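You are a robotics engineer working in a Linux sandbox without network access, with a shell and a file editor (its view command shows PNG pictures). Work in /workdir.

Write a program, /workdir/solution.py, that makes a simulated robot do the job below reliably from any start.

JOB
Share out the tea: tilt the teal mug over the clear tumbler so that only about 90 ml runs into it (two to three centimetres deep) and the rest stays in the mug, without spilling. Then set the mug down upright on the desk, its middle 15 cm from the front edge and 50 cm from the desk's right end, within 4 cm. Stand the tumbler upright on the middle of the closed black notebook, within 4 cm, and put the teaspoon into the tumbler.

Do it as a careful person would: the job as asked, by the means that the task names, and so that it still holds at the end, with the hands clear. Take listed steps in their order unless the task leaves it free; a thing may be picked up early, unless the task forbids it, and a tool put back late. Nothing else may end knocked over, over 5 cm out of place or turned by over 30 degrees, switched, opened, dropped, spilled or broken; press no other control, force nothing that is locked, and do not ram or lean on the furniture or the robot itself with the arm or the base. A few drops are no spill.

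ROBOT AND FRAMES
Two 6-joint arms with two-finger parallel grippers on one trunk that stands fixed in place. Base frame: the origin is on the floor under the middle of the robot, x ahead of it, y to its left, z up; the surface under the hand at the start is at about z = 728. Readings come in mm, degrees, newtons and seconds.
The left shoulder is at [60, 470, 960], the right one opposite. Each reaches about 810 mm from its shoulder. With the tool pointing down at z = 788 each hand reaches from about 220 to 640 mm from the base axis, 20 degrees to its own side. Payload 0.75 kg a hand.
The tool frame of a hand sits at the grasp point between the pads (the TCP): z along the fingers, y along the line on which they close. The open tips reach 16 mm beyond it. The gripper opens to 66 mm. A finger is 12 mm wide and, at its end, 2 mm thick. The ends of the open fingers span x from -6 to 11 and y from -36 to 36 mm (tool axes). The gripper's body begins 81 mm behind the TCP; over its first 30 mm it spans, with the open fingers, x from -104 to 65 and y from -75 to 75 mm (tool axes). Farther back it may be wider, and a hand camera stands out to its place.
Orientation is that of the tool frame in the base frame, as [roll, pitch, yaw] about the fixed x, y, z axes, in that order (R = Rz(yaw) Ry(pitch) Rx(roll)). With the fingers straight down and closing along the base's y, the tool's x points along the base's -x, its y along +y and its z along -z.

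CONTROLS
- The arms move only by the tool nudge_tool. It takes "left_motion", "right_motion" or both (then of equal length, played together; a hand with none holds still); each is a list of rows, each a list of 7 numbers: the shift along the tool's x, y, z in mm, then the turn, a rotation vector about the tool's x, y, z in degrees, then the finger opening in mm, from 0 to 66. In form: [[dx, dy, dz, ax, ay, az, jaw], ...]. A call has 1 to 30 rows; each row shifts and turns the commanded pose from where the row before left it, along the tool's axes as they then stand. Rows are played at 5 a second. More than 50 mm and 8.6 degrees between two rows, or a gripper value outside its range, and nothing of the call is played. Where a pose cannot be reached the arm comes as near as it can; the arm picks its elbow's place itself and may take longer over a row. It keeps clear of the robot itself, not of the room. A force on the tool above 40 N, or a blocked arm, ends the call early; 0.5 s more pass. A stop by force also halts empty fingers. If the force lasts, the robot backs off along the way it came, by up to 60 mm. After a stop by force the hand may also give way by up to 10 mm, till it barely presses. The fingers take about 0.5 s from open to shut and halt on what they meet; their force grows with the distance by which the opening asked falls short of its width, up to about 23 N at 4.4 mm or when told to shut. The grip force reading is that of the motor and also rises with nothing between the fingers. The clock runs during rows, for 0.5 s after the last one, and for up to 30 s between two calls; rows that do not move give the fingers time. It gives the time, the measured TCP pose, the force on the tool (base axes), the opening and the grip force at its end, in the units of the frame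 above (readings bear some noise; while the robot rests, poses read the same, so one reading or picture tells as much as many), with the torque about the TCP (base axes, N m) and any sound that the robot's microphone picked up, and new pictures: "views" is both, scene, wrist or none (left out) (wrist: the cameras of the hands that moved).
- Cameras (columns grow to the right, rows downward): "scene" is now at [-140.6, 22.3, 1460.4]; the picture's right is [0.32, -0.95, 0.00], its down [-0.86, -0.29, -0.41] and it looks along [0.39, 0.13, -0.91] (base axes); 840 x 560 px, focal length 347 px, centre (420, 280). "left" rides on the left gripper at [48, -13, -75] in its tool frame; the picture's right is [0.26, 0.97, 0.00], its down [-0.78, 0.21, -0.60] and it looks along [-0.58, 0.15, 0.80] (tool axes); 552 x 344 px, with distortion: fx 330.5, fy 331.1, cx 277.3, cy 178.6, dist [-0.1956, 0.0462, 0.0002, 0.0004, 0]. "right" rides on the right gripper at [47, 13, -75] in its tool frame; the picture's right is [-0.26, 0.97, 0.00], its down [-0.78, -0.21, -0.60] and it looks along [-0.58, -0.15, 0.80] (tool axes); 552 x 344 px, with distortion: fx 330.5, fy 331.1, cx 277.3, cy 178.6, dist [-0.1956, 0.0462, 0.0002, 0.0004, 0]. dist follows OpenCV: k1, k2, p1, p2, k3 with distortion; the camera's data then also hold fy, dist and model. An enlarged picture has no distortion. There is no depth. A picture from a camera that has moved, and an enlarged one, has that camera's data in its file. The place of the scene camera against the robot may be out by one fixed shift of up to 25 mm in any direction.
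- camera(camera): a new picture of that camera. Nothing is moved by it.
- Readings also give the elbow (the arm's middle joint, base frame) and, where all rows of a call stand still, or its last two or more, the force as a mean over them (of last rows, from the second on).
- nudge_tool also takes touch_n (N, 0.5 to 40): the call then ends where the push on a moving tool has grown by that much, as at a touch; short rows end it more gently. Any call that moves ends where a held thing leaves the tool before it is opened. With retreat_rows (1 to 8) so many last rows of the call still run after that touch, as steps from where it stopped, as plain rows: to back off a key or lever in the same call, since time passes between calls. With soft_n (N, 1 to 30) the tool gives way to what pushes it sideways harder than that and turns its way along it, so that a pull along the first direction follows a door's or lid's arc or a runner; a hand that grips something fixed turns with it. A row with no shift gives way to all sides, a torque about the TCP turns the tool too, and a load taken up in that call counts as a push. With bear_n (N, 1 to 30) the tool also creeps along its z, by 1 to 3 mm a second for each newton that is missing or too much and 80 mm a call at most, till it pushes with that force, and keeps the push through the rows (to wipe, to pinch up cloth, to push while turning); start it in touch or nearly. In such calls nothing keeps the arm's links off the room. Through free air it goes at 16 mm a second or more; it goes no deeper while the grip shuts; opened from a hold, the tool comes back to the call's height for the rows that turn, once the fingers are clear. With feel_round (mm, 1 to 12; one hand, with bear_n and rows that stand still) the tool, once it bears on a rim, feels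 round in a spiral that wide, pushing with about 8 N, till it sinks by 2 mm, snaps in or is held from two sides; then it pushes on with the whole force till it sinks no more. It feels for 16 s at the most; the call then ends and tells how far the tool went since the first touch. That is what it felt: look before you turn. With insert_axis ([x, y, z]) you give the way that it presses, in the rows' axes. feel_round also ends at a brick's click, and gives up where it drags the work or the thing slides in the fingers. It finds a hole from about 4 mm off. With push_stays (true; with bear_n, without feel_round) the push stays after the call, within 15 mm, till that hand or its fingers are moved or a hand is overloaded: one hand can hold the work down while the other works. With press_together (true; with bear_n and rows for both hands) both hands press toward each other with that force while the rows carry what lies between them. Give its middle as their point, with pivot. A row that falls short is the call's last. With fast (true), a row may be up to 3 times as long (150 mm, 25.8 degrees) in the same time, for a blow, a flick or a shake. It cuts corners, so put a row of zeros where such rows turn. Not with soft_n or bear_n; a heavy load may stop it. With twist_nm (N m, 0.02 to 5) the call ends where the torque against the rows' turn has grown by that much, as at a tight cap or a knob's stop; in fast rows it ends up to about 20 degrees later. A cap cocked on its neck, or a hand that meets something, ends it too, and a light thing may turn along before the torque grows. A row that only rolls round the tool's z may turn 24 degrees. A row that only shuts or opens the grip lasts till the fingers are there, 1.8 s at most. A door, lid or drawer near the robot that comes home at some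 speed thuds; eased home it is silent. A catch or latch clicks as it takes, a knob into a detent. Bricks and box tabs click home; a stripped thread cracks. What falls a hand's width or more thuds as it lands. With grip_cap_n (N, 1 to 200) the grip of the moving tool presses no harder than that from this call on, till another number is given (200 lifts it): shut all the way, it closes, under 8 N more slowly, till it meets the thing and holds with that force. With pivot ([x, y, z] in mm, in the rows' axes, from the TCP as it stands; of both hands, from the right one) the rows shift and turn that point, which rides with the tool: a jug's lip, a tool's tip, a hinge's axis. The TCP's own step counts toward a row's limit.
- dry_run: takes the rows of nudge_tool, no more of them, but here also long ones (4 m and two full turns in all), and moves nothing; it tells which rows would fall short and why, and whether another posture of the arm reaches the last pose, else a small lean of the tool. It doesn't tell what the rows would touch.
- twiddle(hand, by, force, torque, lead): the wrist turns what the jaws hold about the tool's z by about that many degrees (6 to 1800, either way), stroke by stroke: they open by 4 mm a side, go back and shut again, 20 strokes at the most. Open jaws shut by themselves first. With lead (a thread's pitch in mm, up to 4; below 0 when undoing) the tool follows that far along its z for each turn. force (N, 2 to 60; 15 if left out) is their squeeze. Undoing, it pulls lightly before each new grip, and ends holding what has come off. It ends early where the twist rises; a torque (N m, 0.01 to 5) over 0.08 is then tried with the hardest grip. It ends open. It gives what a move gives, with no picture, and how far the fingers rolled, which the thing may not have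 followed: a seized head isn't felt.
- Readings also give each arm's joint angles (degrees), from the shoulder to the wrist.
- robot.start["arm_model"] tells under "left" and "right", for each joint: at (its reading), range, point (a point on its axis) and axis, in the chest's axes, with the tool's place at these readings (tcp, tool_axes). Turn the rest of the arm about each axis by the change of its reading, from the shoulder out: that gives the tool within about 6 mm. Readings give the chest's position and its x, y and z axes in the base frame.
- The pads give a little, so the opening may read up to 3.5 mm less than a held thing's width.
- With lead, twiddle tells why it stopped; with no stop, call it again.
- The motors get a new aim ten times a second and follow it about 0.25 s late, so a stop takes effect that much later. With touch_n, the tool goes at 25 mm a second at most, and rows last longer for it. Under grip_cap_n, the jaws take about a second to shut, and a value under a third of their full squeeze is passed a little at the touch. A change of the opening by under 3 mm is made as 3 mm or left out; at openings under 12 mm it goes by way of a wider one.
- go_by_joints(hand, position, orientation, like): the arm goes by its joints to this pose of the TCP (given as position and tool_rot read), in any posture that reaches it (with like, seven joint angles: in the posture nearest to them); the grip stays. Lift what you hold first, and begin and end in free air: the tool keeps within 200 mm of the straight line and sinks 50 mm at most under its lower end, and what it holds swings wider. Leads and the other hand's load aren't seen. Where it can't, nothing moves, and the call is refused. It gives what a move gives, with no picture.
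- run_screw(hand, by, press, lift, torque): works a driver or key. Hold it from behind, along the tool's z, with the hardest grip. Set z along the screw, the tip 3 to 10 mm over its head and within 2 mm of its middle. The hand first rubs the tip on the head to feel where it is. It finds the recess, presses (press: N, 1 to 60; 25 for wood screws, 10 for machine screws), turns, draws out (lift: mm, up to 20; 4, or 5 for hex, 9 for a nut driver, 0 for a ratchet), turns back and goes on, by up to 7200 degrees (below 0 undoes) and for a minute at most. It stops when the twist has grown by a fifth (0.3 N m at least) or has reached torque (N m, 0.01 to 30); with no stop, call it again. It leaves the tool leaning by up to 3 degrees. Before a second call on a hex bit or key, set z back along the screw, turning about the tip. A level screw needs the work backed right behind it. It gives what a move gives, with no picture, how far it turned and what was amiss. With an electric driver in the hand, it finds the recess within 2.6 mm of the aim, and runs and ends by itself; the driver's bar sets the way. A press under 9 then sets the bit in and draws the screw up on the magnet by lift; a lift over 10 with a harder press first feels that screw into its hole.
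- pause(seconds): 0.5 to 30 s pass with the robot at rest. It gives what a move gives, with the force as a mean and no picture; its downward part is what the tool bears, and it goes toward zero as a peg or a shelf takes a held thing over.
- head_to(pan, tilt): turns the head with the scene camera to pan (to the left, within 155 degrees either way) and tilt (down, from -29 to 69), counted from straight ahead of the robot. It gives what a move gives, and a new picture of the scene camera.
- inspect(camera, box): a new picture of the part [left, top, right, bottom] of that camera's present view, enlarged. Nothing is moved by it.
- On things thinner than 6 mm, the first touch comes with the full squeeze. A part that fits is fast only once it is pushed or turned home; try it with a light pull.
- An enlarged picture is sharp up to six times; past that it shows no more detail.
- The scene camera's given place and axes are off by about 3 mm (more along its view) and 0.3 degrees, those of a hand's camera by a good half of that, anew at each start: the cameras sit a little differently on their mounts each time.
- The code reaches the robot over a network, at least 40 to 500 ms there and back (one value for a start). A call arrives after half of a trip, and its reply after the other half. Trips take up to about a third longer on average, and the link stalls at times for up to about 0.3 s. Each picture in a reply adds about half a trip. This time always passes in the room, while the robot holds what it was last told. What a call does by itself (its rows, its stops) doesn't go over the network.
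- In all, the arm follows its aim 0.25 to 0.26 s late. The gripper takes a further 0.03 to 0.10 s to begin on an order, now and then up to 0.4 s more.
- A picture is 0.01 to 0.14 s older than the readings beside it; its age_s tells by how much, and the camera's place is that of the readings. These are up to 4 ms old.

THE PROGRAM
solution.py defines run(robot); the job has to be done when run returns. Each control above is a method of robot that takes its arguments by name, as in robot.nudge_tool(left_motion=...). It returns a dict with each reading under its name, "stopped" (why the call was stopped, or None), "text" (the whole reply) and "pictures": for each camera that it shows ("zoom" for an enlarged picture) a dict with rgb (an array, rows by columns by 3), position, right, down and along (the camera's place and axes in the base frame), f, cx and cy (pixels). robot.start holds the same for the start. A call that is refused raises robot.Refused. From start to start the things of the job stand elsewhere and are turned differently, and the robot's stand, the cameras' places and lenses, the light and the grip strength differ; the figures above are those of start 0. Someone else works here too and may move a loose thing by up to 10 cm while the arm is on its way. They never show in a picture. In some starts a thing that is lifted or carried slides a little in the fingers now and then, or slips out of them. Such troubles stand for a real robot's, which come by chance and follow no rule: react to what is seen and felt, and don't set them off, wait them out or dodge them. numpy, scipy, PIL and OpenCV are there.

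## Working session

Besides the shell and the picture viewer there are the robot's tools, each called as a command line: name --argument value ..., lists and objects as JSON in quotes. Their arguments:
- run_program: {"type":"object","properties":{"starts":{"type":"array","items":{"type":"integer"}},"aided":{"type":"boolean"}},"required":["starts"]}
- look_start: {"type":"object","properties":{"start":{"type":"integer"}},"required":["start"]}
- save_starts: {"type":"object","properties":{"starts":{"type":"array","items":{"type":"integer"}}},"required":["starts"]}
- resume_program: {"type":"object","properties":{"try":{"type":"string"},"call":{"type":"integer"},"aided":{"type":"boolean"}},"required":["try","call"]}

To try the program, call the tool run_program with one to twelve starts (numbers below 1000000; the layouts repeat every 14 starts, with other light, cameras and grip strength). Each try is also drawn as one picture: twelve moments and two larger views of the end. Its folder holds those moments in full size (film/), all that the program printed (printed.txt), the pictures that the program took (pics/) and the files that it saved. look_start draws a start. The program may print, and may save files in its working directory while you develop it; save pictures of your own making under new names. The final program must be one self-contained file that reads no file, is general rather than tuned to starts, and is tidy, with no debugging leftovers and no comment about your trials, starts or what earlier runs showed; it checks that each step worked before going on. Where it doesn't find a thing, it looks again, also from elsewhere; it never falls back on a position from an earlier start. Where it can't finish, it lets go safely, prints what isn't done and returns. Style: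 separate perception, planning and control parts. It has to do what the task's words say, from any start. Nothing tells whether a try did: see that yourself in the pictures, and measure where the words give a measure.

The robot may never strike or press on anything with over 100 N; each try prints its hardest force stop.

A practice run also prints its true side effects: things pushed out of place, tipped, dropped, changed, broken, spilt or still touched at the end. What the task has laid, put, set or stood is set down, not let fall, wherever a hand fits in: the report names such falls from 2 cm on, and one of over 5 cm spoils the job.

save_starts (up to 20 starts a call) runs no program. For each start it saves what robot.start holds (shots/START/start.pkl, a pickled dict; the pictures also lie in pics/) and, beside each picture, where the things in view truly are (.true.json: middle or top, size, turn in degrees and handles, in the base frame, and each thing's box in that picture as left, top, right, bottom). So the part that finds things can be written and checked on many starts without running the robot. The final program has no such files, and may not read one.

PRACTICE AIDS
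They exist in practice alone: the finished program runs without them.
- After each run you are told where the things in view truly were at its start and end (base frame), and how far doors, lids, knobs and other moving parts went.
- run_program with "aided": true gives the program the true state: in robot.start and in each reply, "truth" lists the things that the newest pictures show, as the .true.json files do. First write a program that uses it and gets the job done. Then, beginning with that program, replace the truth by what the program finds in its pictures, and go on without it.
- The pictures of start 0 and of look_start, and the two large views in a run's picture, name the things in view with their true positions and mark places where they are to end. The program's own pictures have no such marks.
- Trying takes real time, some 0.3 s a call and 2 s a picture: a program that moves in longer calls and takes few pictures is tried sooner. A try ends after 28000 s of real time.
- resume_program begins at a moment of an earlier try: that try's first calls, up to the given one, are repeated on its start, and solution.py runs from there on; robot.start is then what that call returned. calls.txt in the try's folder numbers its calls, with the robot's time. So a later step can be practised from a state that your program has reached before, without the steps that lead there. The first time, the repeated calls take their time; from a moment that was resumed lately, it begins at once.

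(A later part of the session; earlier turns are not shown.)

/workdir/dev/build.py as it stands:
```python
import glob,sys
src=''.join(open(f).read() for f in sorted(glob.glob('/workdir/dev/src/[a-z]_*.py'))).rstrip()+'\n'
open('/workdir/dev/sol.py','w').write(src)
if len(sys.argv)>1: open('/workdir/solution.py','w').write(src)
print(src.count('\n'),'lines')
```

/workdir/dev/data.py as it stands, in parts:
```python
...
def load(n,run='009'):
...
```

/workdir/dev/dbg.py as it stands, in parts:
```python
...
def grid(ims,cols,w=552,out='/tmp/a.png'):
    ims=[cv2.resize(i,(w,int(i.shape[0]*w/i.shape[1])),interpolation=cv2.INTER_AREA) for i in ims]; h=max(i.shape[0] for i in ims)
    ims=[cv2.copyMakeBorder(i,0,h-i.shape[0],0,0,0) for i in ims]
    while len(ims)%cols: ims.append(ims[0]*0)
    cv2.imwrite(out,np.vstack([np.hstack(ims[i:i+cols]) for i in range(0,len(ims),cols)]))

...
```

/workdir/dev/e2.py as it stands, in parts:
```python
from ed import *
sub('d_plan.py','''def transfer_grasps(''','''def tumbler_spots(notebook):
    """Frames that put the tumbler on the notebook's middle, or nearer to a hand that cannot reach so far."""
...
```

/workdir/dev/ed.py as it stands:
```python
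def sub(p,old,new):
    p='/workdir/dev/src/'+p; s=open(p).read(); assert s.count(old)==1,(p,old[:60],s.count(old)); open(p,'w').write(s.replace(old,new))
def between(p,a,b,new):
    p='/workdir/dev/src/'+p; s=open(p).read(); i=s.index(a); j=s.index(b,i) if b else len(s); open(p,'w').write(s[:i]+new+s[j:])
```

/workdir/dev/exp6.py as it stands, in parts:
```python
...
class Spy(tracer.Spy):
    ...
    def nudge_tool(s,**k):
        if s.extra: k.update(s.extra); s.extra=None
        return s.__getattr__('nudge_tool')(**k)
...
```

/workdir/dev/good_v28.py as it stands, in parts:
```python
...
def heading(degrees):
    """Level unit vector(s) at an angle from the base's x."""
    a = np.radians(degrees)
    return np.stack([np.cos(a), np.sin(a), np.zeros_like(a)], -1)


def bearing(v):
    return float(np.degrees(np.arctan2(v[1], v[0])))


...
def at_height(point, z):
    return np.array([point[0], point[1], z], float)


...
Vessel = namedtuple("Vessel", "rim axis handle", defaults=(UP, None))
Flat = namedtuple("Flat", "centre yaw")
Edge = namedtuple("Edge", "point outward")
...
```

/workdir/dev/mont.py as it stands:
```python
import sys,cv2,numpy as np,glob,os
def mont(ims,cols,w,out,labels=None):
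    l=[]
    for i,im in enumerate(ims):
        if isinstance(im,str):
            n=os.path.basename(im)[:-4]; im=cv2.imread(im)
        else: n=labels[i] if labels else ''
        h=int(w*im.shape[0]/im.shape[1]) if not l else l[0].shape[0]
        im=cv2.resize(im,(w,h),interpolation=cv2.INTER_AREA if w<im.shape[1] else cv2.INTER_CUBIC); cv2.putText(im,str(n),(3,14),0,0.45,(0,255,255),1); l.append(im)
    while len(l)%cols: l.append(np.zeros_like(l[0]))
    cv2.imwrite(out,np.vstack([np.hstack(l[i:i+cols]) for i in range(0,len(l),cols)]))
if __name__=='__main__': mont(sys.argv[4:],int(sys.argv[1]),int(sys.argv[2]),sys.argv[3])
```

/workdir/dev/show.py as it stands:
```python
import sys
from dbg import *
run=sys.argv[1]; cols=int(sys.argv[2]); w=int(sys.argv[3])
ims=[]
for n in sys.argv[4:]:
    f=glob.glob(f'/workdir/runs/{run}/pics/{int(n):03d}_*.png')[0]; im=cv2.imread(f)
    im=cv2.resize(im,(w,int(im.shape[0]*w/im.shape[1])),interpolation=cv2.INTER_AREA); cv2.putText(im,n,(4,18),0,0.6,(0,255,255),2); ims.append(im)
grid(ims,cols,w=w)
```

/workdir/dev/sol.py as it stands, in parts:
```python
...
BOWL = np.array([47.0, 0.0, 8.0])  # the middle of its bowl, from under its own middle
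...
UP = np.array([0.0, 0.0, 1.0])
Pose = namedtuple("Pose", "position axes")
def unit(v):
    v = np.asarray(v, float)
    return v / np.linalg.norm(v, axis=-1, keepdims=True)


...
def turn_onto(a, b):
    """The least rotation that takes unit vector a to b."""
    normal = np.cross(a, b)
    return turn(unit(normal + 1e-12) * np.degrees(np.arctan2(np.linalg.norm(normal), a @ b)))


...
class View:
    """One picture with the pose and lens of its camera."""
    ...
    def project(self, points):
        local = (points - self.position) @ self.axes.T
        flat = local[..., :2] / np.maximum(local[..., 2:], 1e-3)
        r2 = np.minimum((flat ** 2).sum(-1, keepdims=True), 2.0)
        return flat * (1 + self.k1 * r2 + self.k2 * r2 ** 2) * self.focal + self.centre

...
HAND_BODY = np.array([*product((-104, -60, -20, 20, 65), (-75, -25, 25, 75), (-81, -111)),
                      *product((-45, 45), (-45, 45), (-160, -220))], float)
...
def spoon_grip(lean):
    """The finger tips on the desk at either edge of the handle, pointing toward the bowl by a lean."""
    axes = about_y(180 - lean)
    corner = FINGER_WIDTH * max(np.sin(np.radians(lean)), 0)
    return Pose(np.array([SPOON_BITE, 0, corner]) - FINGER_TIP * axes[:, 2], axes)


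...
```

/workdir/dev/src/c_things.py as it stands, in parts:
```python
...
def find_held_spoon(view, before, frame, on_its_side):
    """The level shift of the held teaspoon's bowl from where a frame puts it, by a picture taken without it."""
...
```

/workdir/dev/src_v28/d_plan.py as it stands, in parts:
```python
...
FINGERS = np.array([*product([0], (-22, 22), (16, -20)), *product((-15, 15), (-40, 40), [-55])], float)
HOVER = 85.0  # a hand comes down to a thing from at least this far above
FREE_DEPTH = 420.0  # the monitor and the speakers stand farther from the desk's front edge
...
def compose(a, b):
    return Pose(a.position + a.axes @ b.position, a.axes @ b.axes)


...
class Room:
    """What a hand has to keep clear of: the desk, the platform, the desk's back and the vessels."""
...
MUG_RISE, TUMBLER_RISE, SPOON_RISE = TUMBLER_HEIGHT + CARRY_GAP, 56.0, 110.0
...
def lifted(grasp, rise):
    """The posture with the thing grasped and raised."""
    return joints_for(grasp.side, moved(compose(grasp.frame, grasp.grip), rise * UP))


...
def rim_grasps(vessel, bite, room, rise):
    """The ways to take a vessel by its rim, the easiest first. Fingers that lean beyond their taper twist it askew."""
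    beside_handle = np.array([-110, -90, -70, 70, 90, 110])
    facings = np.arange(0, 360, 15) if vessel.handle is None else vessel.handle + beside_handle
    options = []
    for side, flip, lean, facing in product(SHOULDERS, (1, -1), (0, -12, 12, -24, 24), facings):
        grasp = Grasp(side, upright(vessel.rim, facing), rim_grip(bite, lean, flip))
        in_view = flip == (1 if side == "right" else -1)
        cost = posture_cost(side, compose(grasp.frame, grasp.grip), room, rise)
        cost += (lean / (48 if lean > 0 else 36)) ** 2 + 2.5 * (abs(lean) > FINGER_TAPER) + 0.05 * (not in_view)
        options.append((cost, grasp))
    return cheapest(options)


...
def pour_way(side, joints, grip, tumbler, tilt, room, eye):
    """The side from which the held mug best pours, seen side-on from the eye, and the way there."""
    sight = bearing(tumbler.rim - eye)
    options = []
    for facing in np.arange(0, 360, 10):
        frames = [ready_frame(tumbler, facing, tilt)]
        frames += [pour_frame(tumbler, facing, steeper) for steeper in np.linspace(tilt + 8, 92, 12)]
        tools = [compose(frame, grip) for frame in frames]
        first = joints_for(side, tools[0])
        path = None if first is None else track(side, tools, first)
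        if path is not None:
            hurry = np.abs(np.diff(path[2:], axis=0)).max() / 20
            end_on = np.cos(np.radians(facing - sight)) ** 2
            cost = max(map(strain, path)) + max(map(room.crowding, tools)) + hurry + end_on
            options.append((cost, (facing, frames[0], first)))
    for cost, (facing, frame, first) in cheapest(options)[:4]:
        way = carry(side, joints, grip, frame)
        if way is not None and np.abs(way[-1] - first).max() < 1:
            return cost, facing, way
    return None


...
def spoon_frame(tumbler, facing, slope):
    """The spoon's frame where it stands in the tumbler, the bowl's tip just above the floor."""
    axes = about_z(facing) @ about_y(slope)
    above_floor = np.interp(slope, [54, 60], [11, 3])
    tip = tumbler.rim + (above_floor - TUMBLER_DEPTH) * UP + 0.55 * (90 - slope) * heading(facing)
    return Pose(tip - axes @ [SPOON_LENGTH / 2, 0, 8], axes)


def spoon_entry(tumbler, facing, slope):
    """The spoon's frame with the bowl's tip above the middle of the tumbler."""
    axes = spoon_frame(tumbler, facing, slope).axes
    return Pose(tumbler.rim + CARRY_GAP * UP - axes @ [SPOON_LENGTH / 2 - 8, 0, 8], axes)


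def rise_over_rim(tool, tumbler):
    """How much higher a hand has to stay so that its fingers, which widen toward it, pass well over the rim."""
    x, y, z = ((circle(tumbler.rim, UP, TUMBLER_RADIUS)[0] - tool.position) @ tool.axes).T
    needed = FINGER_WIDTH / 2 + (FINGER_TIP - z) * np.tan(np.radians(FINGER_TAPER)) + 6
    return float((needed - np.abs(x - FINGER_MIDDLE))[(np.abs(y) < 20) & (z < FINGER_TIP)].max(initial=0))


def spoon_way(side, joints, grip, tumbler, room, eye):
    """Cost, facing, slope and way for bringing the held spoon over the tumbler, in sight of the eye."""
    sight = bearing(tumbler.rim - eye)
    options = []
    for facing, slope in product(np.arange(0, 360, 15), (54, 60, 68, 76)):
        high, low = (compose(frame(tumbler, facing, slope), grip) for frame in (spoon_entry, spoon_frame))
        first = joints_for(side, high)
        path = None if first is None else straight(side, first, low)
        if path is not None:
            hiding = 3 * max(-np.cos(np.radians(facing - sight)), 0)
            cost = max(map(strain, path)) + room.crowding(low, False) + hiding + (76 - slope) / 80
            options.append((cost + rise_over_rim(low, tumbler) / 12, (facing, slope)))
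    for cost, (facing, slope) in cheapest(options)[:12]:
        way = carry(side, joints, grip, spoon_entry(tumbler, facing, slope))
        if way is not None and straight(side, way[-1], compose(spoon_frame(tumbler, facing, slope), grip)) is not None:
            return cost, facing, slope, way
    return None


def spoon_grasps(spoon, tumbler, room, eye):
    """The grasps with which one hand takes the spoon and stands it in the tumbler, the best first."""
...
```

View /tmp/b.png

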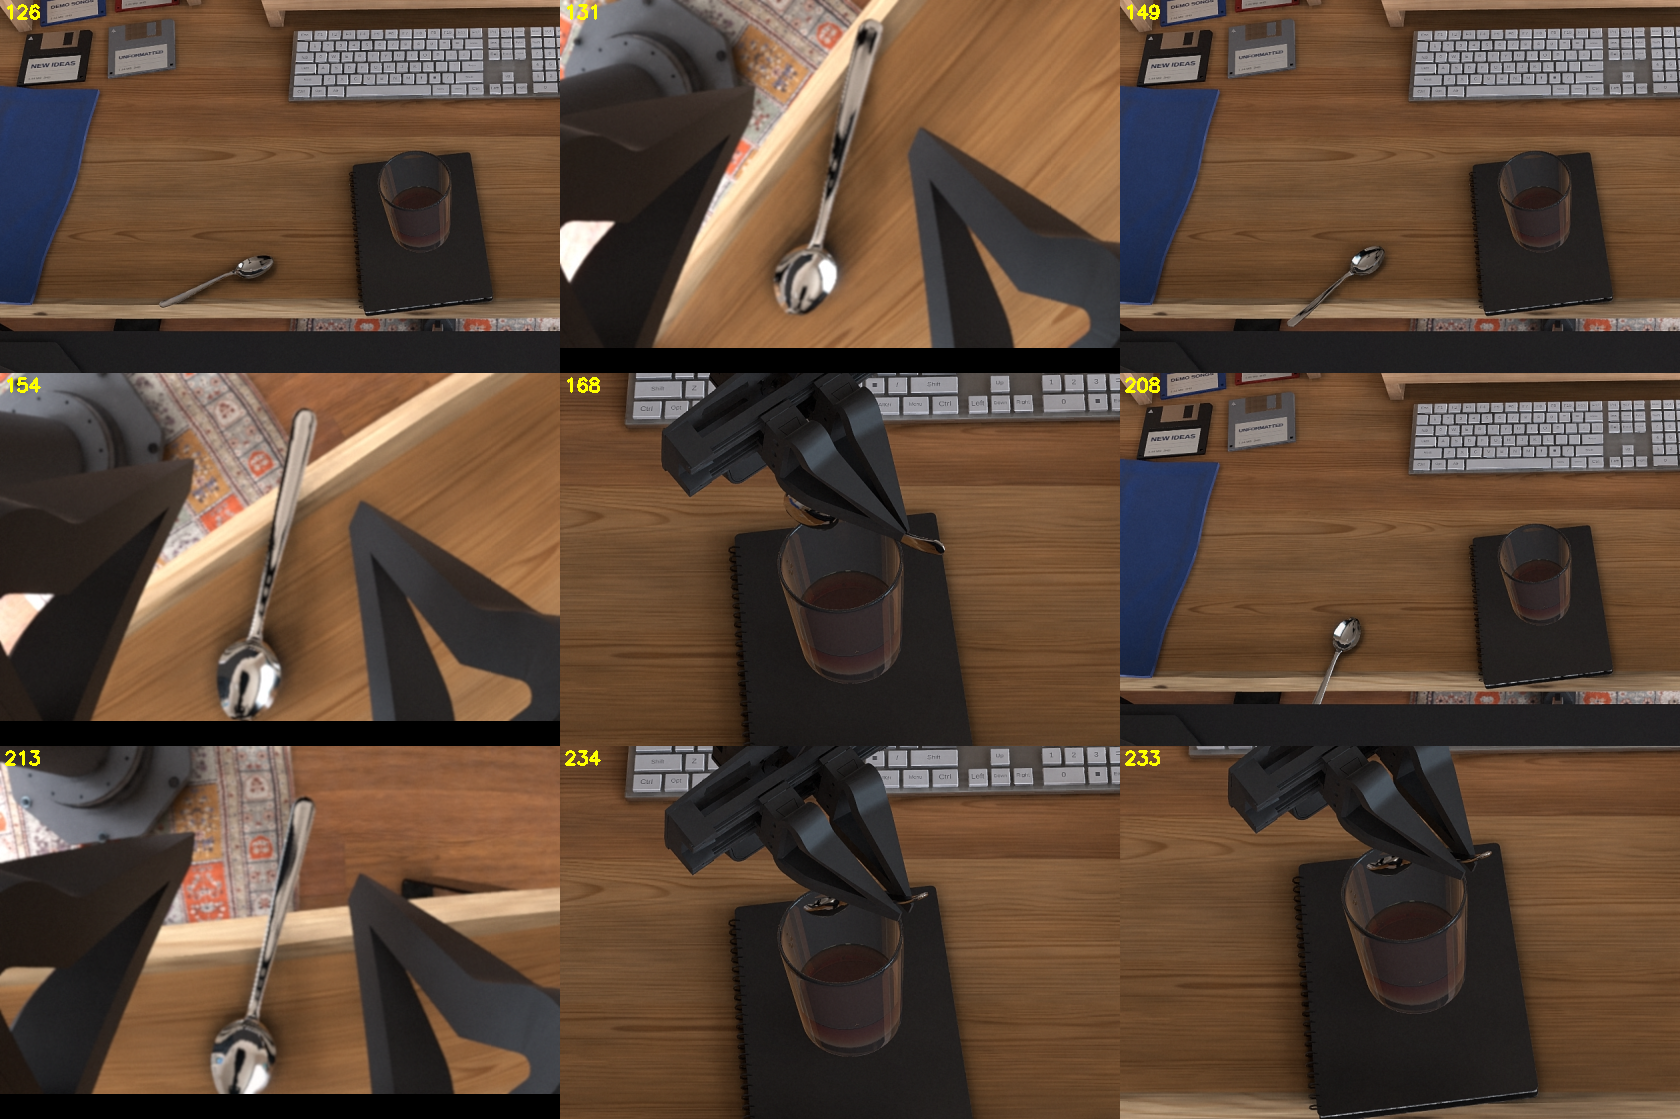

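View /tmp/a.png

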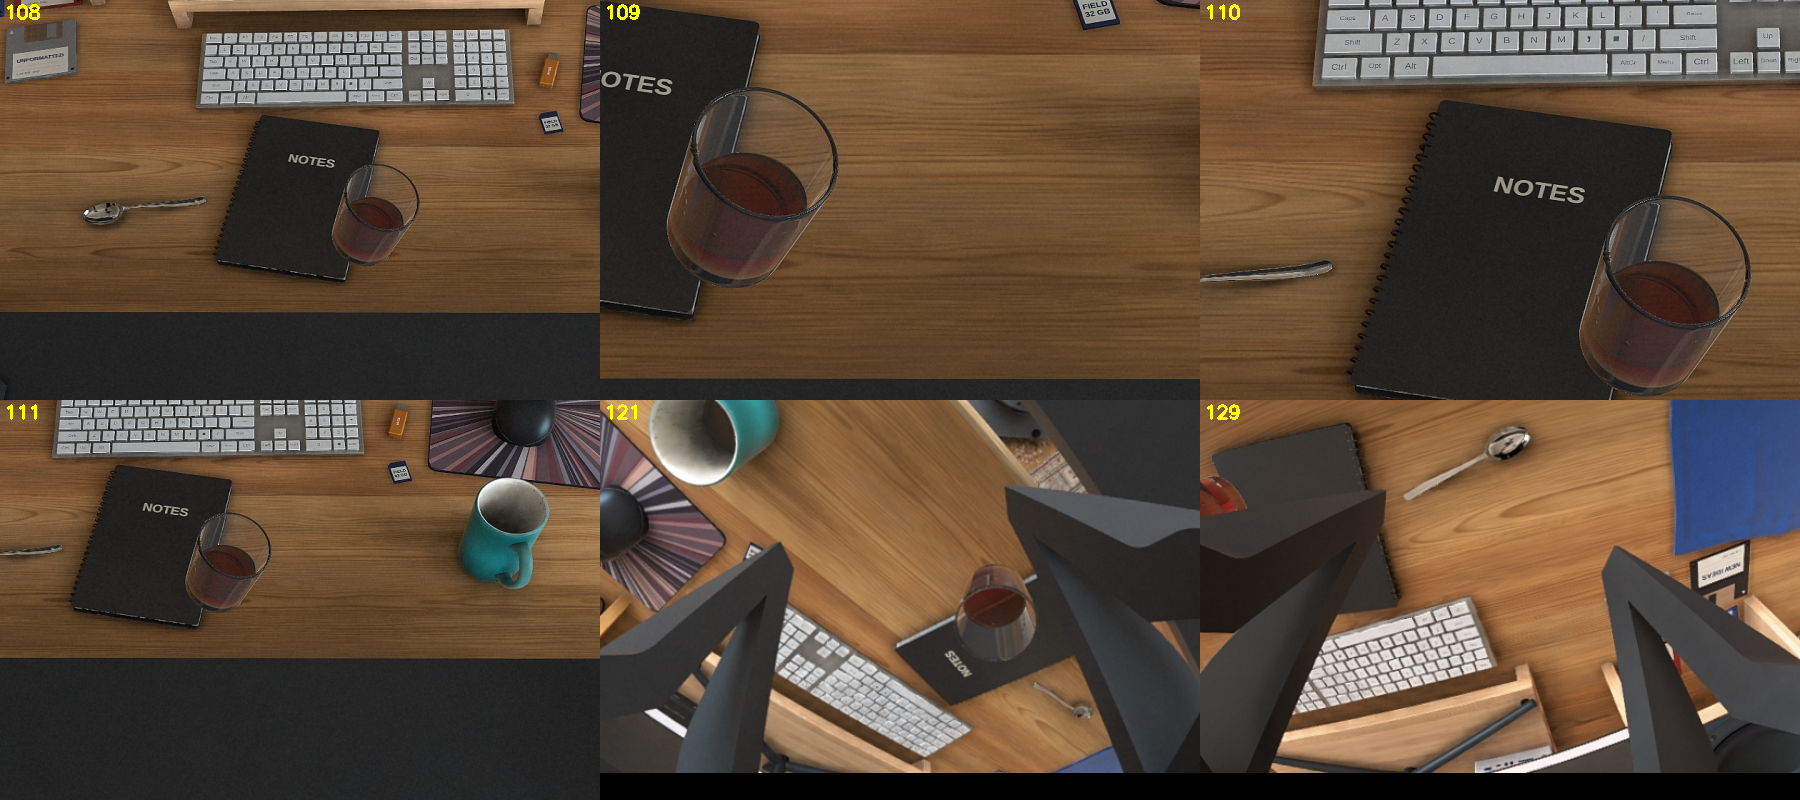

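```bash
cd /workdir/dev; python t60.py > /dev/null 2>&1; cat > t69.py <<'E'
from dbg import *
S=pickle.load(open('held_spoons.pkl','rb'))
SHUT=np.array([*product((-4, 9), (-6, 6), [16]), *product((-22, 28), (-45, 45), [-81])], float)
def sight_gap(eye, point, body):
    local = (body - eye) @ turn_onto(UP, unit(point - eye))
    flat = local[:, :2] / local[:, 2:] * np.linalg.norm(point - eye)
    return -cv2.pointPolygonTest(cv2.convexHull(flat.astype(np.float32)), (0, 0), True)
ims=[]
for s in S:
    v=View(*s['view']); t=Pose(*s['tool']); f=Pose(*s['frame'])
    r=find_held_spoon(v,View(*s['before']),f,s['w']<4)
    g=[min(sight_gap(v.position,f.position+f.axes@p,t.position+b@t.axes.T) for b in (SHUT,HAND_BODY[:40])) for p in (BOWL,[15,0,12])]
    if MATCH[-1][0]<0.47 or min(g)<12:
        print(s['run'],'%.2f'%MATCH[-1][0],np.array(g),r)
        im=v.rgb[:,:,::-1].astype(np.uint8).copy(); sh=np.zeros(3) if r is None else r
        for b in (SHUT,HAND_BODY[:40]): cv2.polylines(im,[cv2.convexHull(v.project(t.position+sh+b@t.axes.T).astype(np.int32))],True,(0,255,0),1)
        cv2.drawMarker(im,tuple(v.project(f.position+sh+f.axes@BOWL).astype(int)),(0,0,255),0,12,2); ims.append(im[:400,100:700])
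grid(ims[-12:],4,450)
E
python t69.py
```

```text
016_start4 0.66 [27.3 10.6] [ 0. -7.  0.]
018_start9 0.61 [27.4 10. ] [18. 10.  0.]
020_start10 0.66 [29.7 11.7] [-1.  7.  0.]
020_start12 0.46 [35.7 16.7] [  7. -10.   0.]
020_start4 0.50 [27.2 10.5] [4. 2. 0.]
021_start19 0.42 [35.7 16.2] [-13.  -4.   0.]
022_start32 0.63 [28.9 11.6] [ 3. -1.  0.]
022_start35 0.63 [26.   9.3] [ 4. -5.  0.]
025_start107 0.61 [29. 11.] [12. -1.  0.]
026_start107 0.39 [19.7  4.8] [ 9. -1.  0.]
027_start110 0.46 [34.4 15.9] [  8. -10.   0.]
027_start111 0.37 [36.9 17. ] [-5. -3.  0.]
027_start119 0.61 [24.4  8.5] [7. 2. 0.]
027_start121 0.41 [19.8  4.8] [ 1. 10.  0.]
028_start135 0.44 [20.2  5.1] [9. 5. 0.]
028_start149 0.54 [19.8  4.8] [2. 5. 0.]
028_start163 0.55 [21.1  5.6] [-4.  7.  0.]
028_start177 0.48 [23.1  7.1] [ 5. 10.  0.]
028_start191 0.48 [21.1  5.6] [10.  5.  0.]
028_start205 0.39 [20.   4.9] [12.  3.  0.]
029_start135 0.51 [24.1  7.7] [9. 7. 0.]
029_start149 0.48 [23.6  7.4] [6. 6. 0.]
029_start191 0.55 [25.5  8.5] [-1.  8.  0.]
029_start205 0.53 [24.   7.6] [7. 2. 0.]
031_start313 0.62 [26.9 10.3] [-16.  11.   0.]
032_start111 0.45 [37.1 17. ] [-5. -2.  0.]
032_start119 0.67 [24.8  8.7] [9. 1. 0.]
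032_start135 0.48 [24.1  7.7] [12.  4.  0.]
032_start313 0.63 [27.4 10.7] [-16.  10.   0.]
039_start313 0.10 [14.9  2.7] None
039_start313 0.09 [14.9  2.7] None
```

View /tmp/a.png

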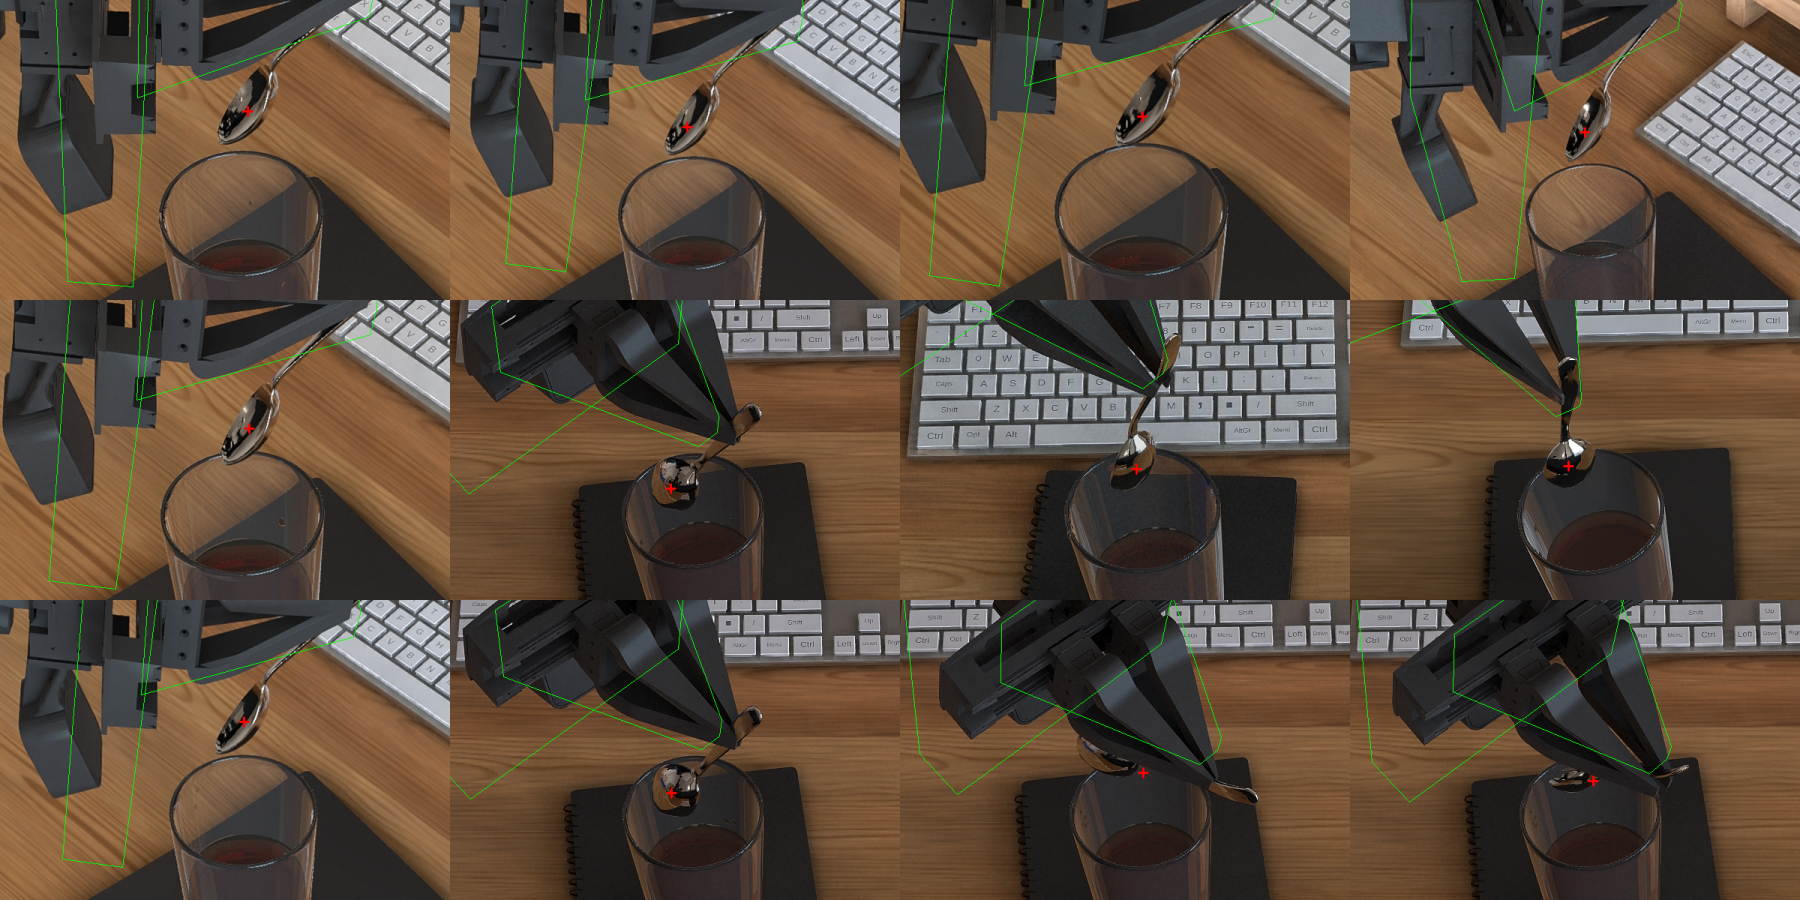

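```bash
cd /workdir/dev; python - <<'E'
from ed import *
sub('d_plan.py','''HOVER = 85.0''','''SHUT_FINGERS = np.array([*product((-4, 9), (-6, 6), [16]), *product((-22, 28), (-45, 45), [-81])], float)
HOVER = 85.0''')
sub('d_plan.py','''def spoon_way(''','''def sight_gap(eye, point, tool):
    """How far the line of sight to a point passes beside a hand's shut fingers and its body."""
    gaps = []
    for part in (SHUT_FINGERS, HAND_BODY):
        local = (tool.position + part @ tool.axes.T - eye) @ turn_onto(UP, unit(point - eye))
        outline = cv2.convexHull(np.float32(local[:, :2] / local[:, 2:] * np.linalg.norm(point - eye)))
        gaps.append(-cv2.pointPolygonTest(outline, (0, 0), True))
    return min(gaps)


def spoon_way(''')
sub('d_plan.py','''    sight = bearing(tumbler.rim - eye)
    options = []
    for facing, slope in product(np.arange(0, 360, 15), (54, 60, 68, 76)):
        high, low = (compose(frame(tumbler, facing, slope), grip) for frame in (spoon_entry, spoon_frame))
''','''    options = []
    for facing, slope in product(np.arange(0, 360, 15), (54, 60, 68, 76)):
        entry = spoon_entry(tumbler, facing, slope)
        high, low = compose(entry, grip), compose(spoon_frame(tumbler, facing, slope), grip)
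''')
sub('d_plan.py','''            hiding = 3 * max(-np.cos(np.radians(facing - sight)), 0)
''','''            hiding = max((32 - sight_gap(eye, entry.position + entry.axes @ BOWL, high)) / 10, 0) ** 2
''')
E
python build.py; cat > t70.py <<'E'
from dbg import *
import importlib.util,sys
sp=importlib.util.spec_from_file_location('old','good_v28.py'); old=importlib.util.module_from_spec(sp); sp.loader.exec_module(old)
eye=np.array([-140,15,1465.])
cases=[]
for d in sorted(glob.glob('../runs/0[23]*/log.txt')):
    import re
    L=open(d).read()
    m=re.search(r'find_tumbler_on: rim\[(.*?)\].*\nput_spoon.*\n.*find_spoon: \[(.*?)\] yaw (\S+)',L); g=re.search(r'goal \[(.*?)\]',L)
    if m and g:
        k=int(re.search(r'start(\d+)',d).group(1))%14
        if k not in [c[0] for c in cases]: cases.append((k,np.array(m.group(1).split(),float),np.array(m.group(2).split(),float),float(m.group(3)),np.array(g.group(1).split(),float)))
cases.sort(key=lambda c:c[0])
cases+=[(5,np.array([361,90,831.7]),np.array([284.5,326,728]),315,np.array([405,-270,728.])),(5,np.array([361,90,831.7]),np.array([270.8,328,728]),346,np.array([405,-270,728.]))]
pickle.dump(cases,open('spoon_cases.pkl','wb'))
for k,t,s,yaw,goal in cases:
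    o=[]
    for M in (old,sol):
        out=180 if k!=9 else 145
        tum=Vessel(t); room=M.Room(Edge(goal+150*heading(out),out),[tum,Vessel(at_height(goal,824),UP,180)])
        G=M.spoon_grasps(Flat(s,yaw),tum,room,eye)
        if not G: o.append('none'); continue
        g=G[0]; c,f,sl,way=M.spoon_way(g.side,M.lifted(g,SPOON_RISE),g.grip,tum,room,eye); e=spoon_entry(tum,f,sl)
        o.append('lean %3.0f facing %3d slope %d cost %.2f gap %.0f rise %.0f'%(np.degrees(np.arcsin(g.grip.axes[0,2])),f,sl,c,sight_gap(eye,e.position+e.axes@BOWL,compose(e,g.grip)),rise_over_rim(compose(spoon_frame(tum,f,sl),g.grip),tum)))
    print(k,t[:2],s[:2],yaw,*o,sep=' | ')
E
python t70.py
```

```text
1757 linesTraceback (most recent call last):
  File "/workdir/dev/t70.py", line 20, in <module>
    tum=Vessel(t); room=M.Room(Edge(goal+150*heading(out),out),[tum,Vessel(at_height(goal,824),UP,180)])
                                                                           ~~~~~~~~~^^^^^^^^^^
  File "/workdir/dev/sol.py", line 82, in at_height
    return np.array([point[0], point[1], z], float)
                               ~~~~~^^^
IndexError: index 1 is out of bounds for axis 0 with size 1
```

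```bash
cd /workdir/dev; sed -i "s/g=re.search(r'goal/g=re.search(r'  goal/" t70.py; python t70.py
```

```text
0 | [364.7  72.9] | [325.3 321.7] | 180.0 | lean  10 facing  45 slope 76 cost 0.00 gap 36 rise 0 | lean  10 facing  45 slope 76 cost 0.00 gap 36 rise 0
1 | [351.   63.4] | [394.2 302.4] | 250.0 | lean  10 facing  45 slope 76 cost 0.00 gap 36 rise 0 | lean  10 facing  45 slope 76 cost 0.00 gap 36 rise 0
2 | [372.2 136.6] | [364.5 314.1] | 102.0 | lean   0 facing  45 slope 76 cost 0.00 gap 34 rise 0 | lean   0 facing  45 slope 76 cost 0.00 gap 34 rise 0
5 | [365.   93.2] | [293.3 328.4] | 295.0 | lean -10 facing  45 slope 68 cost 0.13 gap 28 rise 0 | lean -10 facing  60 slope 68 cost 0.13 gap 32 rise 0
6 | [397.1 118.2] | [300.8 300. ] | 254.0 | lean  10 facing  45 slope 76 cost 0.00 gap 38 rise 0 | lean  10 facing  45 slope 76 cost 0.00 gap 38 rise 0
7 | [271.6 118.6] | [350.8 269. ] | 354.0 | lean  10 facing  30 slope 76 cost 0.00 gap 26 rise 0 | lean  10 facing  60 slope 76 cost 0.00 gap 33 rise 0
8 | [423.2  57.1] | [442.  358.8] | 67.0 | lean  10 facing  60 slope 76 cost 0.00 gap 45 rise 0 | lean  10 facing  60 slope 76 cost 0.00 gap 45 rise 0
9 | [481.1  40.9] | [645.5 264. ] | 126.0 | lean -25 facing  90 slope 54 cost 0.66 gap 25 rise 2 | lean -25 facing  75 slope 54 cost 1.13 gap 26 rise 2
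10 | [351.9  89.5] | [415.8 297.3] | 290.0 | lean  10 facing  45 slope 76 cost 0.00 gap 35 rise 0 | lean  10 facing  45 slope 76 cost 0.00 gap 35 rise 0
11 | [374.8 103.9] | [311.2 318. ] | 77.0 | lean  10 facing  45 slope 76 cost 0.00 gap 37 rise 0 | lean  10 facing  45 slope 76 cost 0.00 gap 37 rise 0
12 | [324.7 186.7] | [266.3 399.9] | 128.0 | lean  20 facing  30 slope 76 cost 0.00 gap 35 rise 0 | lean  20 facing  30 slope 76 cost 0.00 gap 35 rise 0
13 | [388.7 114.1] | [347.3 312.7] | 225.0 | lean  10 facing  45 slope 76 cost 0.00 gap 37 rise 0 | lean  10 facing  45 slope 76 cost 0.00 gap 37 rise 0
5 | [361.  90.] | [284.5 326. ] | 315 | lean -20 facing  45 slope 54 cost 0.43 gap 16 rise 0 | lean -20 facing  75 slope 68 cost 1.26 gap 29 rise 7
5 | [361.  90.] | [270.8 328. ] | 346 | lean -25 facing  90 slope 54 cost 0.66 gap 19 rise 2 | lean -20 facing  75 slope 68 cost 1.26 gap 29 rise 7
```

```bash
cd /workdir/dev; python - <<'E'
import glob,re,numpy as np,sol
out=[]
for f in sorted(glob.glob('../runs/0[23]*/log.txt')):
    L=open(f).read().split('\n')
    for i,l in enumerate(L):
        m=re.search(r'choose teaspoon \d+ (\w+) face (\S+) lean (\S+)',l)
        if not m: continue
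        lean=-float(m.group(3)); nom=728+sol.spoon_grip(lean).position[2]
        for k in L[i+1:i+45]:
            if 'MISHAP' in k: break
            a=re.search(r'n=3 at \[(.*?)\].* w=(\S+)',k)
            if a and float(a.group(2))<12:
                p=np.array(a.group(1).split(),float); out.append((round(p[2]-nom,1),f.split('/')[2],lean,float(a.group(2)))); break
out.sort(); print(out[:8]); print(out[-8:]); print(np.percentile([o[0] for o in out],[10,50,90]))
E
sed -n 138,143p ../runs/039_start313/calls.txt
```

```text
[(np.float64(-14.8), '039_start313', -20.0, 7.0), (np.float64(-2.9), '027_start113', 10.0, 7.2), (np.float64(-2.7), '027_start113', 10.0, 8.2), (np.float64(-2.1), '028_start191', -30.0, 6.8), (np.float64(-2.1), '028_start205', -30.0, 6.7), (np.float64(-1.9), '021_start15', 10.0, 7.5), (np.float64(-1.8), '032_start135', -25.0, 7.0), (np.float64(-1.7), '029_start149', -25.0, 6.6)]
[(np.float64(1.1), '031_start310', 0.0, 7.1), (np.float64(1.3), '020_start10', 10.0, 7.2), (np.float64(1.3), '021_start16', 0.0, 7.3), (np.float64(1.6), '027_start108', 10.0, 7.3), (np.float64(1.7), '031_start313', -10.0, 1.3), (np.float64(1.7), '039_start313', -20.0, 1.3), (np.float64(1.9), '020_start12', 20.0, 7.0), (np.float64(2.4), '027_start110', 20.0, 7.0)]
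[-1.88  0.1   1.3 ]
138 249.5 s nudge_tool
139 250.5 s nudge_tool
140 251.5 s nudge_tool
141 253.1 s nudge_tool
142 254.3 s nudge_tool
143 258.8 s nudge_tool
```

```bash
cd /workdir; cat > solution.py <<'E'
def run(robot):
    def show(t,r): print(t,r.get('left_position'),r.get('left_width'),r.get('left_force'),r.get('stopped'))
    show('start',robot.start)
    robot.camera(camera='left')
    for w in (26,20,14,8,0):
        show(w,robot.nudge_tool(left_motion=[[0,0,0,0,0,0,w]]*2))
        robot.camera(camera='left')
E
```

```text
(no output)
```

resume_program --try "039_start313" --call 140

```text
start 313: the program ran to its end; ended at 264 s after 11 calls; force stops 0; side effects: spoon is still touched; picture: runs/040_start313/film.png
truly, at the start (base frame, mm): mug middle [446.0, -212.0, 775.0], turned 86.0 degrees; tumbler middle [338.0, -93.0, 774.0], turned -162.0 degrees; desk front top [385.0, -100.0, 728.0], turned -90.0 degrees; notebook middle [360.0, 96.0, 734.0], turned -82.0 degrees; teaspoon middle [289.0, 328.0, 735.0], turned -66.0 degrees; altgr key middle [580.0, 73.0, 736.0], slid to -0.0 (shut 0.0, open 2.0); space bar middle [579.0, 143.0, 736.0], slid to -0.0 (shut 0.0, open 2.0); menu key middle [581.0, 50.0, 736.0], slid to -0.0 (shut 0.0, open 2.0); right ctrl key middle [581.0, 27.0, 736.0], slid to -0.0 (shut 0.0, open 2.0); comma key middle [599.0, 99.0, 738.0], slid to -0.0 (shut 0.0, open 2.0); m key middle [598.0, 117.0, 738.0], slid to -0.0 (shut 0.0, open 2.0); point key middle [599.0, 82.0, 738.0], slid to -0.0 (shut 0.0, open 2.0); n key middle [598.0, 135.0, 738.0], slid to -0.0 (shut 0.0, open 2.0); slash key middle [599.0, 64.0, 738.0], slid to -0.0 (shut 0.0, open 2.0); b key middle [597.0, 152.0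, 738.0], slid to -0.0 (shut 0.0, open 2.0); alt key middle [578.0, 212.0, 736.0], slid to -0.0 (shut 0.0, open 2.0)
truly, at the end (base frame, mm): mug middle [390.0, -273.0, 775.0], turned -162.0 degrees; tumbler middle [360.0, 91.0, 787.0], turned -160.0 degrees; desk front top [385.0, -100.0, 728.0], turned -90.0 degrees; notebook middle [360.0, 96.0, 734.0], turned -82.0 degrees; teaspoon middle [285.0, 327.0, 739.0], turned -56.0 degrees; ctrl key middle [577.0, 258.0, 736.0], slid to -0.0 (shut 0.0, open 2.0); opt key middle [577.0, 235.0, 736.0], slid to -0.0 (shut 0.0, open 2.0); alt key middle [578.0, 212.0, 736.0], slid to -0.0 (shut 0.0, open 2.0); shift key middle [595.0, 251.0, 738.0], slid to -0.0 (shut 0.0, open 2.0); caps key middle [614.0, 256.0, 739.0], slid to -0.0 (shut 0.0, open 2.0); microfibre cloth middle [429.0, 694.0, 731.0], its own corners [[264.0, 864.0, 731.0], [262.0, 540.0, 732.0], [585.0, 532.0, 731.0], [587.0, 855.0, 733.0]], 100% lying open; space bar middle [579.0, 143.0, 736.0], slid to -0.0 (shut 0.0, open 2.0); tab key middle [632.0, 259.0, 741.0], slid to -0.0 (shut 0.0, open 2.0); floppy disk middle [663.0, 490.0, 730.0], turned -79.0 degrees; altgr key middle [580.0, 73.0, 736.0], slid to -0.0 (shut 0.0, open 2.0); menu key middle [581.0, 50.0, 736.0], slid to -0.0 (shut 0.0, open 2.0)
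truly, parts that move: altgr key slides from 0 (shut) to 2 (open) mm: -0 at the start, -0 to -0 on the way, -0 at the end; space bar slides from 0 (shut) to 2 (open) mm: -0 at the start, -0 to -0 on the way, -0 at the end; menu key slides from 0 (shut) to 2 (open) mm: -0 at the start, -0 to -0 on the way, -0 at the end; right ctrl key slides from 0 (shut) to 2 (open) mm: -0 at the start, -0 to -0 on the way, -0 at the end; comma key slides from 0 (shut) to 2 (open) mm: -0 at the start, -0 to -0 on the way, -0 at the end; m key slides from 0 (shut) to 2 (open) mm: -0 at the start, -0 to -0 on the way, -0 at the end; point key slides from 0 (shut) to 2 (open) mm: -0 at the start, -0 to -0 on the way, -0 at the end; n key slides from 0 (shut) to 2 (open) mm: -0 at the start, -0 to -0 on the way, -0 at the end
start [269.4, 357.5, 744.1] 31.7 [3.7, -3.4, -5.9] None
26 [268.9, 357.3, 744.2] 28.3 [1.2, -3.3, -4.4] None
20 [266.3, 356.0, 744.2] 22.1 [-4.2, -5.9, -3.3] None
14 [263.9, 354.9, 744.2] 16.4 [-8.6, -7.2, -1.1] None
8 [261.9, 354.1, 744.2] 12.0 [-17.6, -5.6, 2.5] None
0 [266.8, 357.3, 744.7] 1.3 [-4.8, 0.0, -0.5] None
```

```bash
cd /workdir/dev; python show.py 040_start313 3 552 $(ls ../runs/040_start313/pics | grep left.png | cut -c1-3 | grep -v 000 | tail -6)
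```

```text
(no output)
```

View /tmp/a.png

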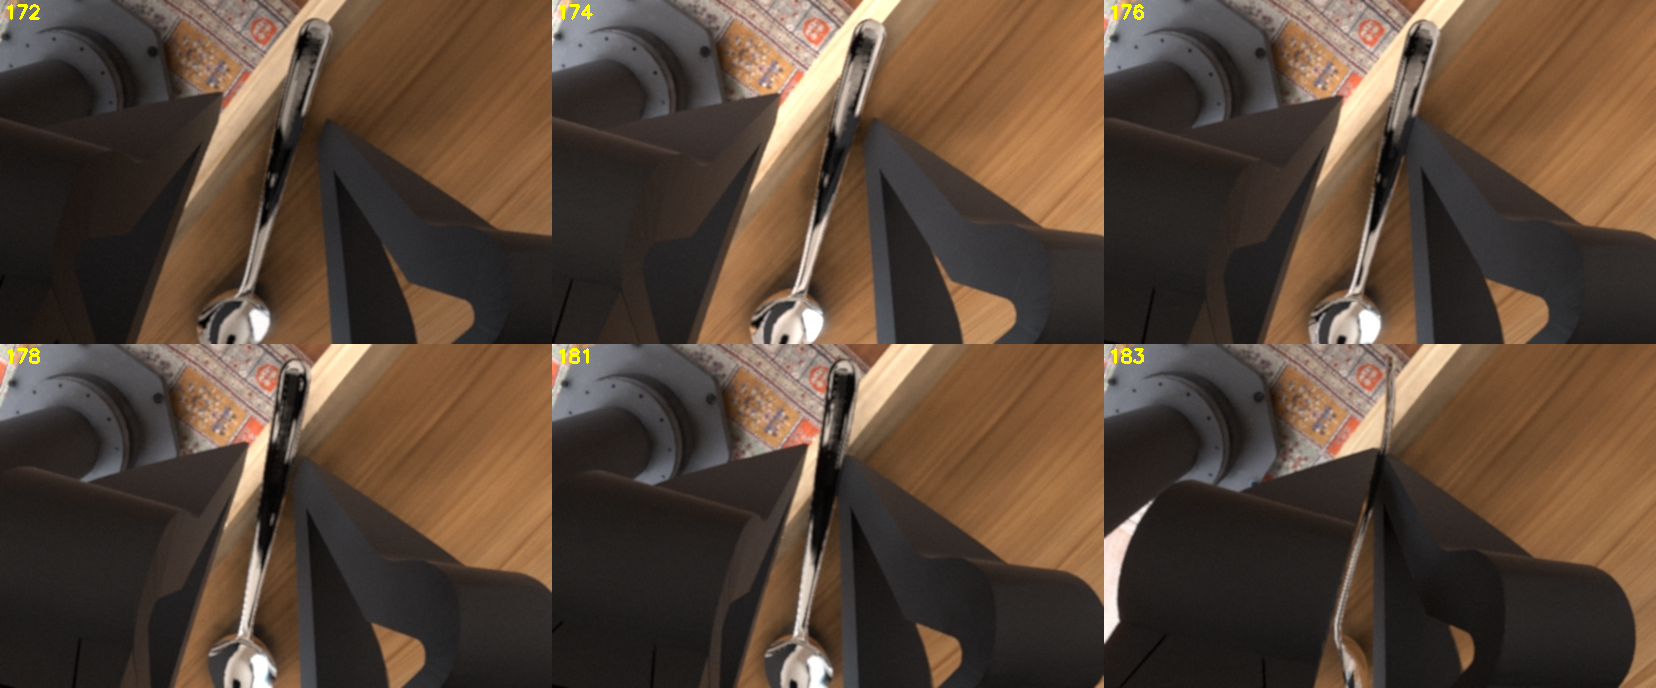

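```bash
cd /workdir; cat > solution.py <<'E'
def run(robot):
    def show(t,r): print(t,r.get('left_position'),r.get('left_width'),r.get('left_force'),r.get('stopped'))
    show('start',robot.start)
    show('up',robot.nudge_tool(left_motion=[[0,0,-1,0,0,0,32]]*2))
    show(0,robot.nudge_tool(left_motion=[[0,0,0,0,0,0,0]]*3))
    robot.camera(camera='left')
    show('up',robot.nudge_tool(left_motion=[[0,0,-10,0,0,0,0]]*5))
E
```

```text
(no output)
```

resume_program --try "039_start313" --call 140

```text
start 313: the program ran to its end; ended at 256 s after 4 calls; force stops 0; side effects: spoon is still touched; picture: runs/041_start313/film.png
truly, at the start (base frame, mm): mug middle [446.0, -212.0, 775.0], turned 86.0 degrees; tumbler middle [338.0, -93.0, 774.0], turned -162.0 degrees; desk front top [385.0, -100.0, 728.0], turned -90.0 degrees; notebook middle [360.0, 96.0, 734.0], turned -82.0 degrees; teaspoon middle [289.0, 328.0, 735.0], turned -66.0 degrees; altgr key middle [580.0, 73.0, 736.0], slid to -0.0 (shut 0.0, open 2.0); space bar middle [579.0, 143.0, 736.0], slid to -0.0 (shut 0.0, open 2.0); menu key middle [581.0, 50.0, 736.0], slid to -0.0 (shut 0.0, open 2.0); right ctrl key middle [581.0, 27.0, 736.0], slid to -0.0 (shut 0.0, open 2.0); comma key middle [599.0, 99.0, 738.0], slid to -0.0 (shut 0.0, open 2.0); m key middle [598.0, 117.0, 738.0], slid to -0.0 (shut 0.0, open 2.0); point key middle [599.0, 82.0, 738.0], slid to -0.0 (shut 0.0, open 2.0); n key middle [598.0, 135.0, 738.0], slid to -0.0 (shut 0.0, open 2.0); slash key middle [599.0, 64.0, 738.0], slid to -0.0 (shut 0.0, open 2.0); b key middle [597.0, 152.0, 738.0], slid to -0.0 (shut 0.0, open 2.0); alt key middle [578.0, 212.0, 736.0], slid to -0.0 (shut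 0.0, open 2.0)
truly, at the end (base frame, mm): mug middle [390.0, -273.0, 775.0], turned -162.0 degrees; tumbler middle [360.0, 91.0, 787.0], turned -160.0 degrees; desk front top [385.0, -100.0, 728.0], turned -90.0 degrees; notebook middle [360.0, 96.0, 734.0], turned -82.0 degrees; teaspoon middle [286.0, 323.0, 784.0], turned -66.0 degrees; ctrl key middle [577.0, 258.0, 736.0], slid to -0.0 (shut 0.0, open 2.0); opt key middle [577.0, 235.0, 736.0], slid to -0.0 (shut 0.0, open 2.0); alt key middle [578.0, 212.0, 736.0], slid to -0.0 (shut 0.0, open 2.0); shift key middle [595.0, 251.0, 738.0], slid to -0.0 (shut 0.0, open 2.0); caps key middle [614.0, 256.0, 739.0], slid to -0.0 (shut 0.0, open 2.0); space bar middle [579.0, 143.0, 736.0], slid to -0.0 (shut 0.0, open 2.0); tab key middle [632.0, 259.0, 741.0], slid to -0.0 (shut 0.0, open 2.0); microfibre cloth middle [429.0, 694.0, 731.0], its own corners [[264.0, 864.0, 731.0], [262.0, 540.0, 732.0], [585.0, 532.0, 731.0], [587.0, 855.0, 733.0]], 100% lying open; altgr key middle [580.0, 73.0, 736.0], slid to -0.0 (shut 0.0, open 2.0); floppy disk middle [663.0, 490.0, 730.0], turned -79.0 degrees; menu key middle [581.0, 50.0, 736.0], slid to -0.0 (shut 0.0, open 2.0)
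truly, parts that move: altgr key slides from 0 (shut) to 2 (open) mm: -0 at the start, -0 to -0 on the way, -0 at the end; space bar slides from 0 (shut) to 2 (open) mm: -0 at the start, -0 to -0 on the way, -0 at the end; menu key slides from 0 (shut) to 2 (open) mm: -0 at the start, -0 to -0 on the way, -0 at the end; right ctrl key slides from 0 (shut) to 2 (open) mm: -0 at the start, -0 to -0 on the way, -0 at the end; comma key slides from 0 (shut) to 2 (open) mm: -0 at the start, -0 to -0 on the way, -0 at the end; m key slides from 0 (shut) to 2 (open) mm: -0 at the start, -0 to -0 on the way, -0 at the end; point key slides from 0 (shut) to 2 (open) mm: -0 at the start, -0 to -0 on the way, -0 at the end; n key slides from 0 (shut) to 2 (open) mm: -0 at the start, -0 to -0 on the way, -0 at the end
start [269.4, 357.5, 744.1] 31.7 [3.7, -3.4, -5.9] None
up [270.1, 357.0, 744.9] 32.0 [2.4, -2.6, -12.3] None
0 [270.0, 356.8, 745.1] 7.0 [4.1, -2.8, -3.0] None
up [269.6, 351.8, 793.6] 7.0 [-1.8, 3.5, -11.9] None
```

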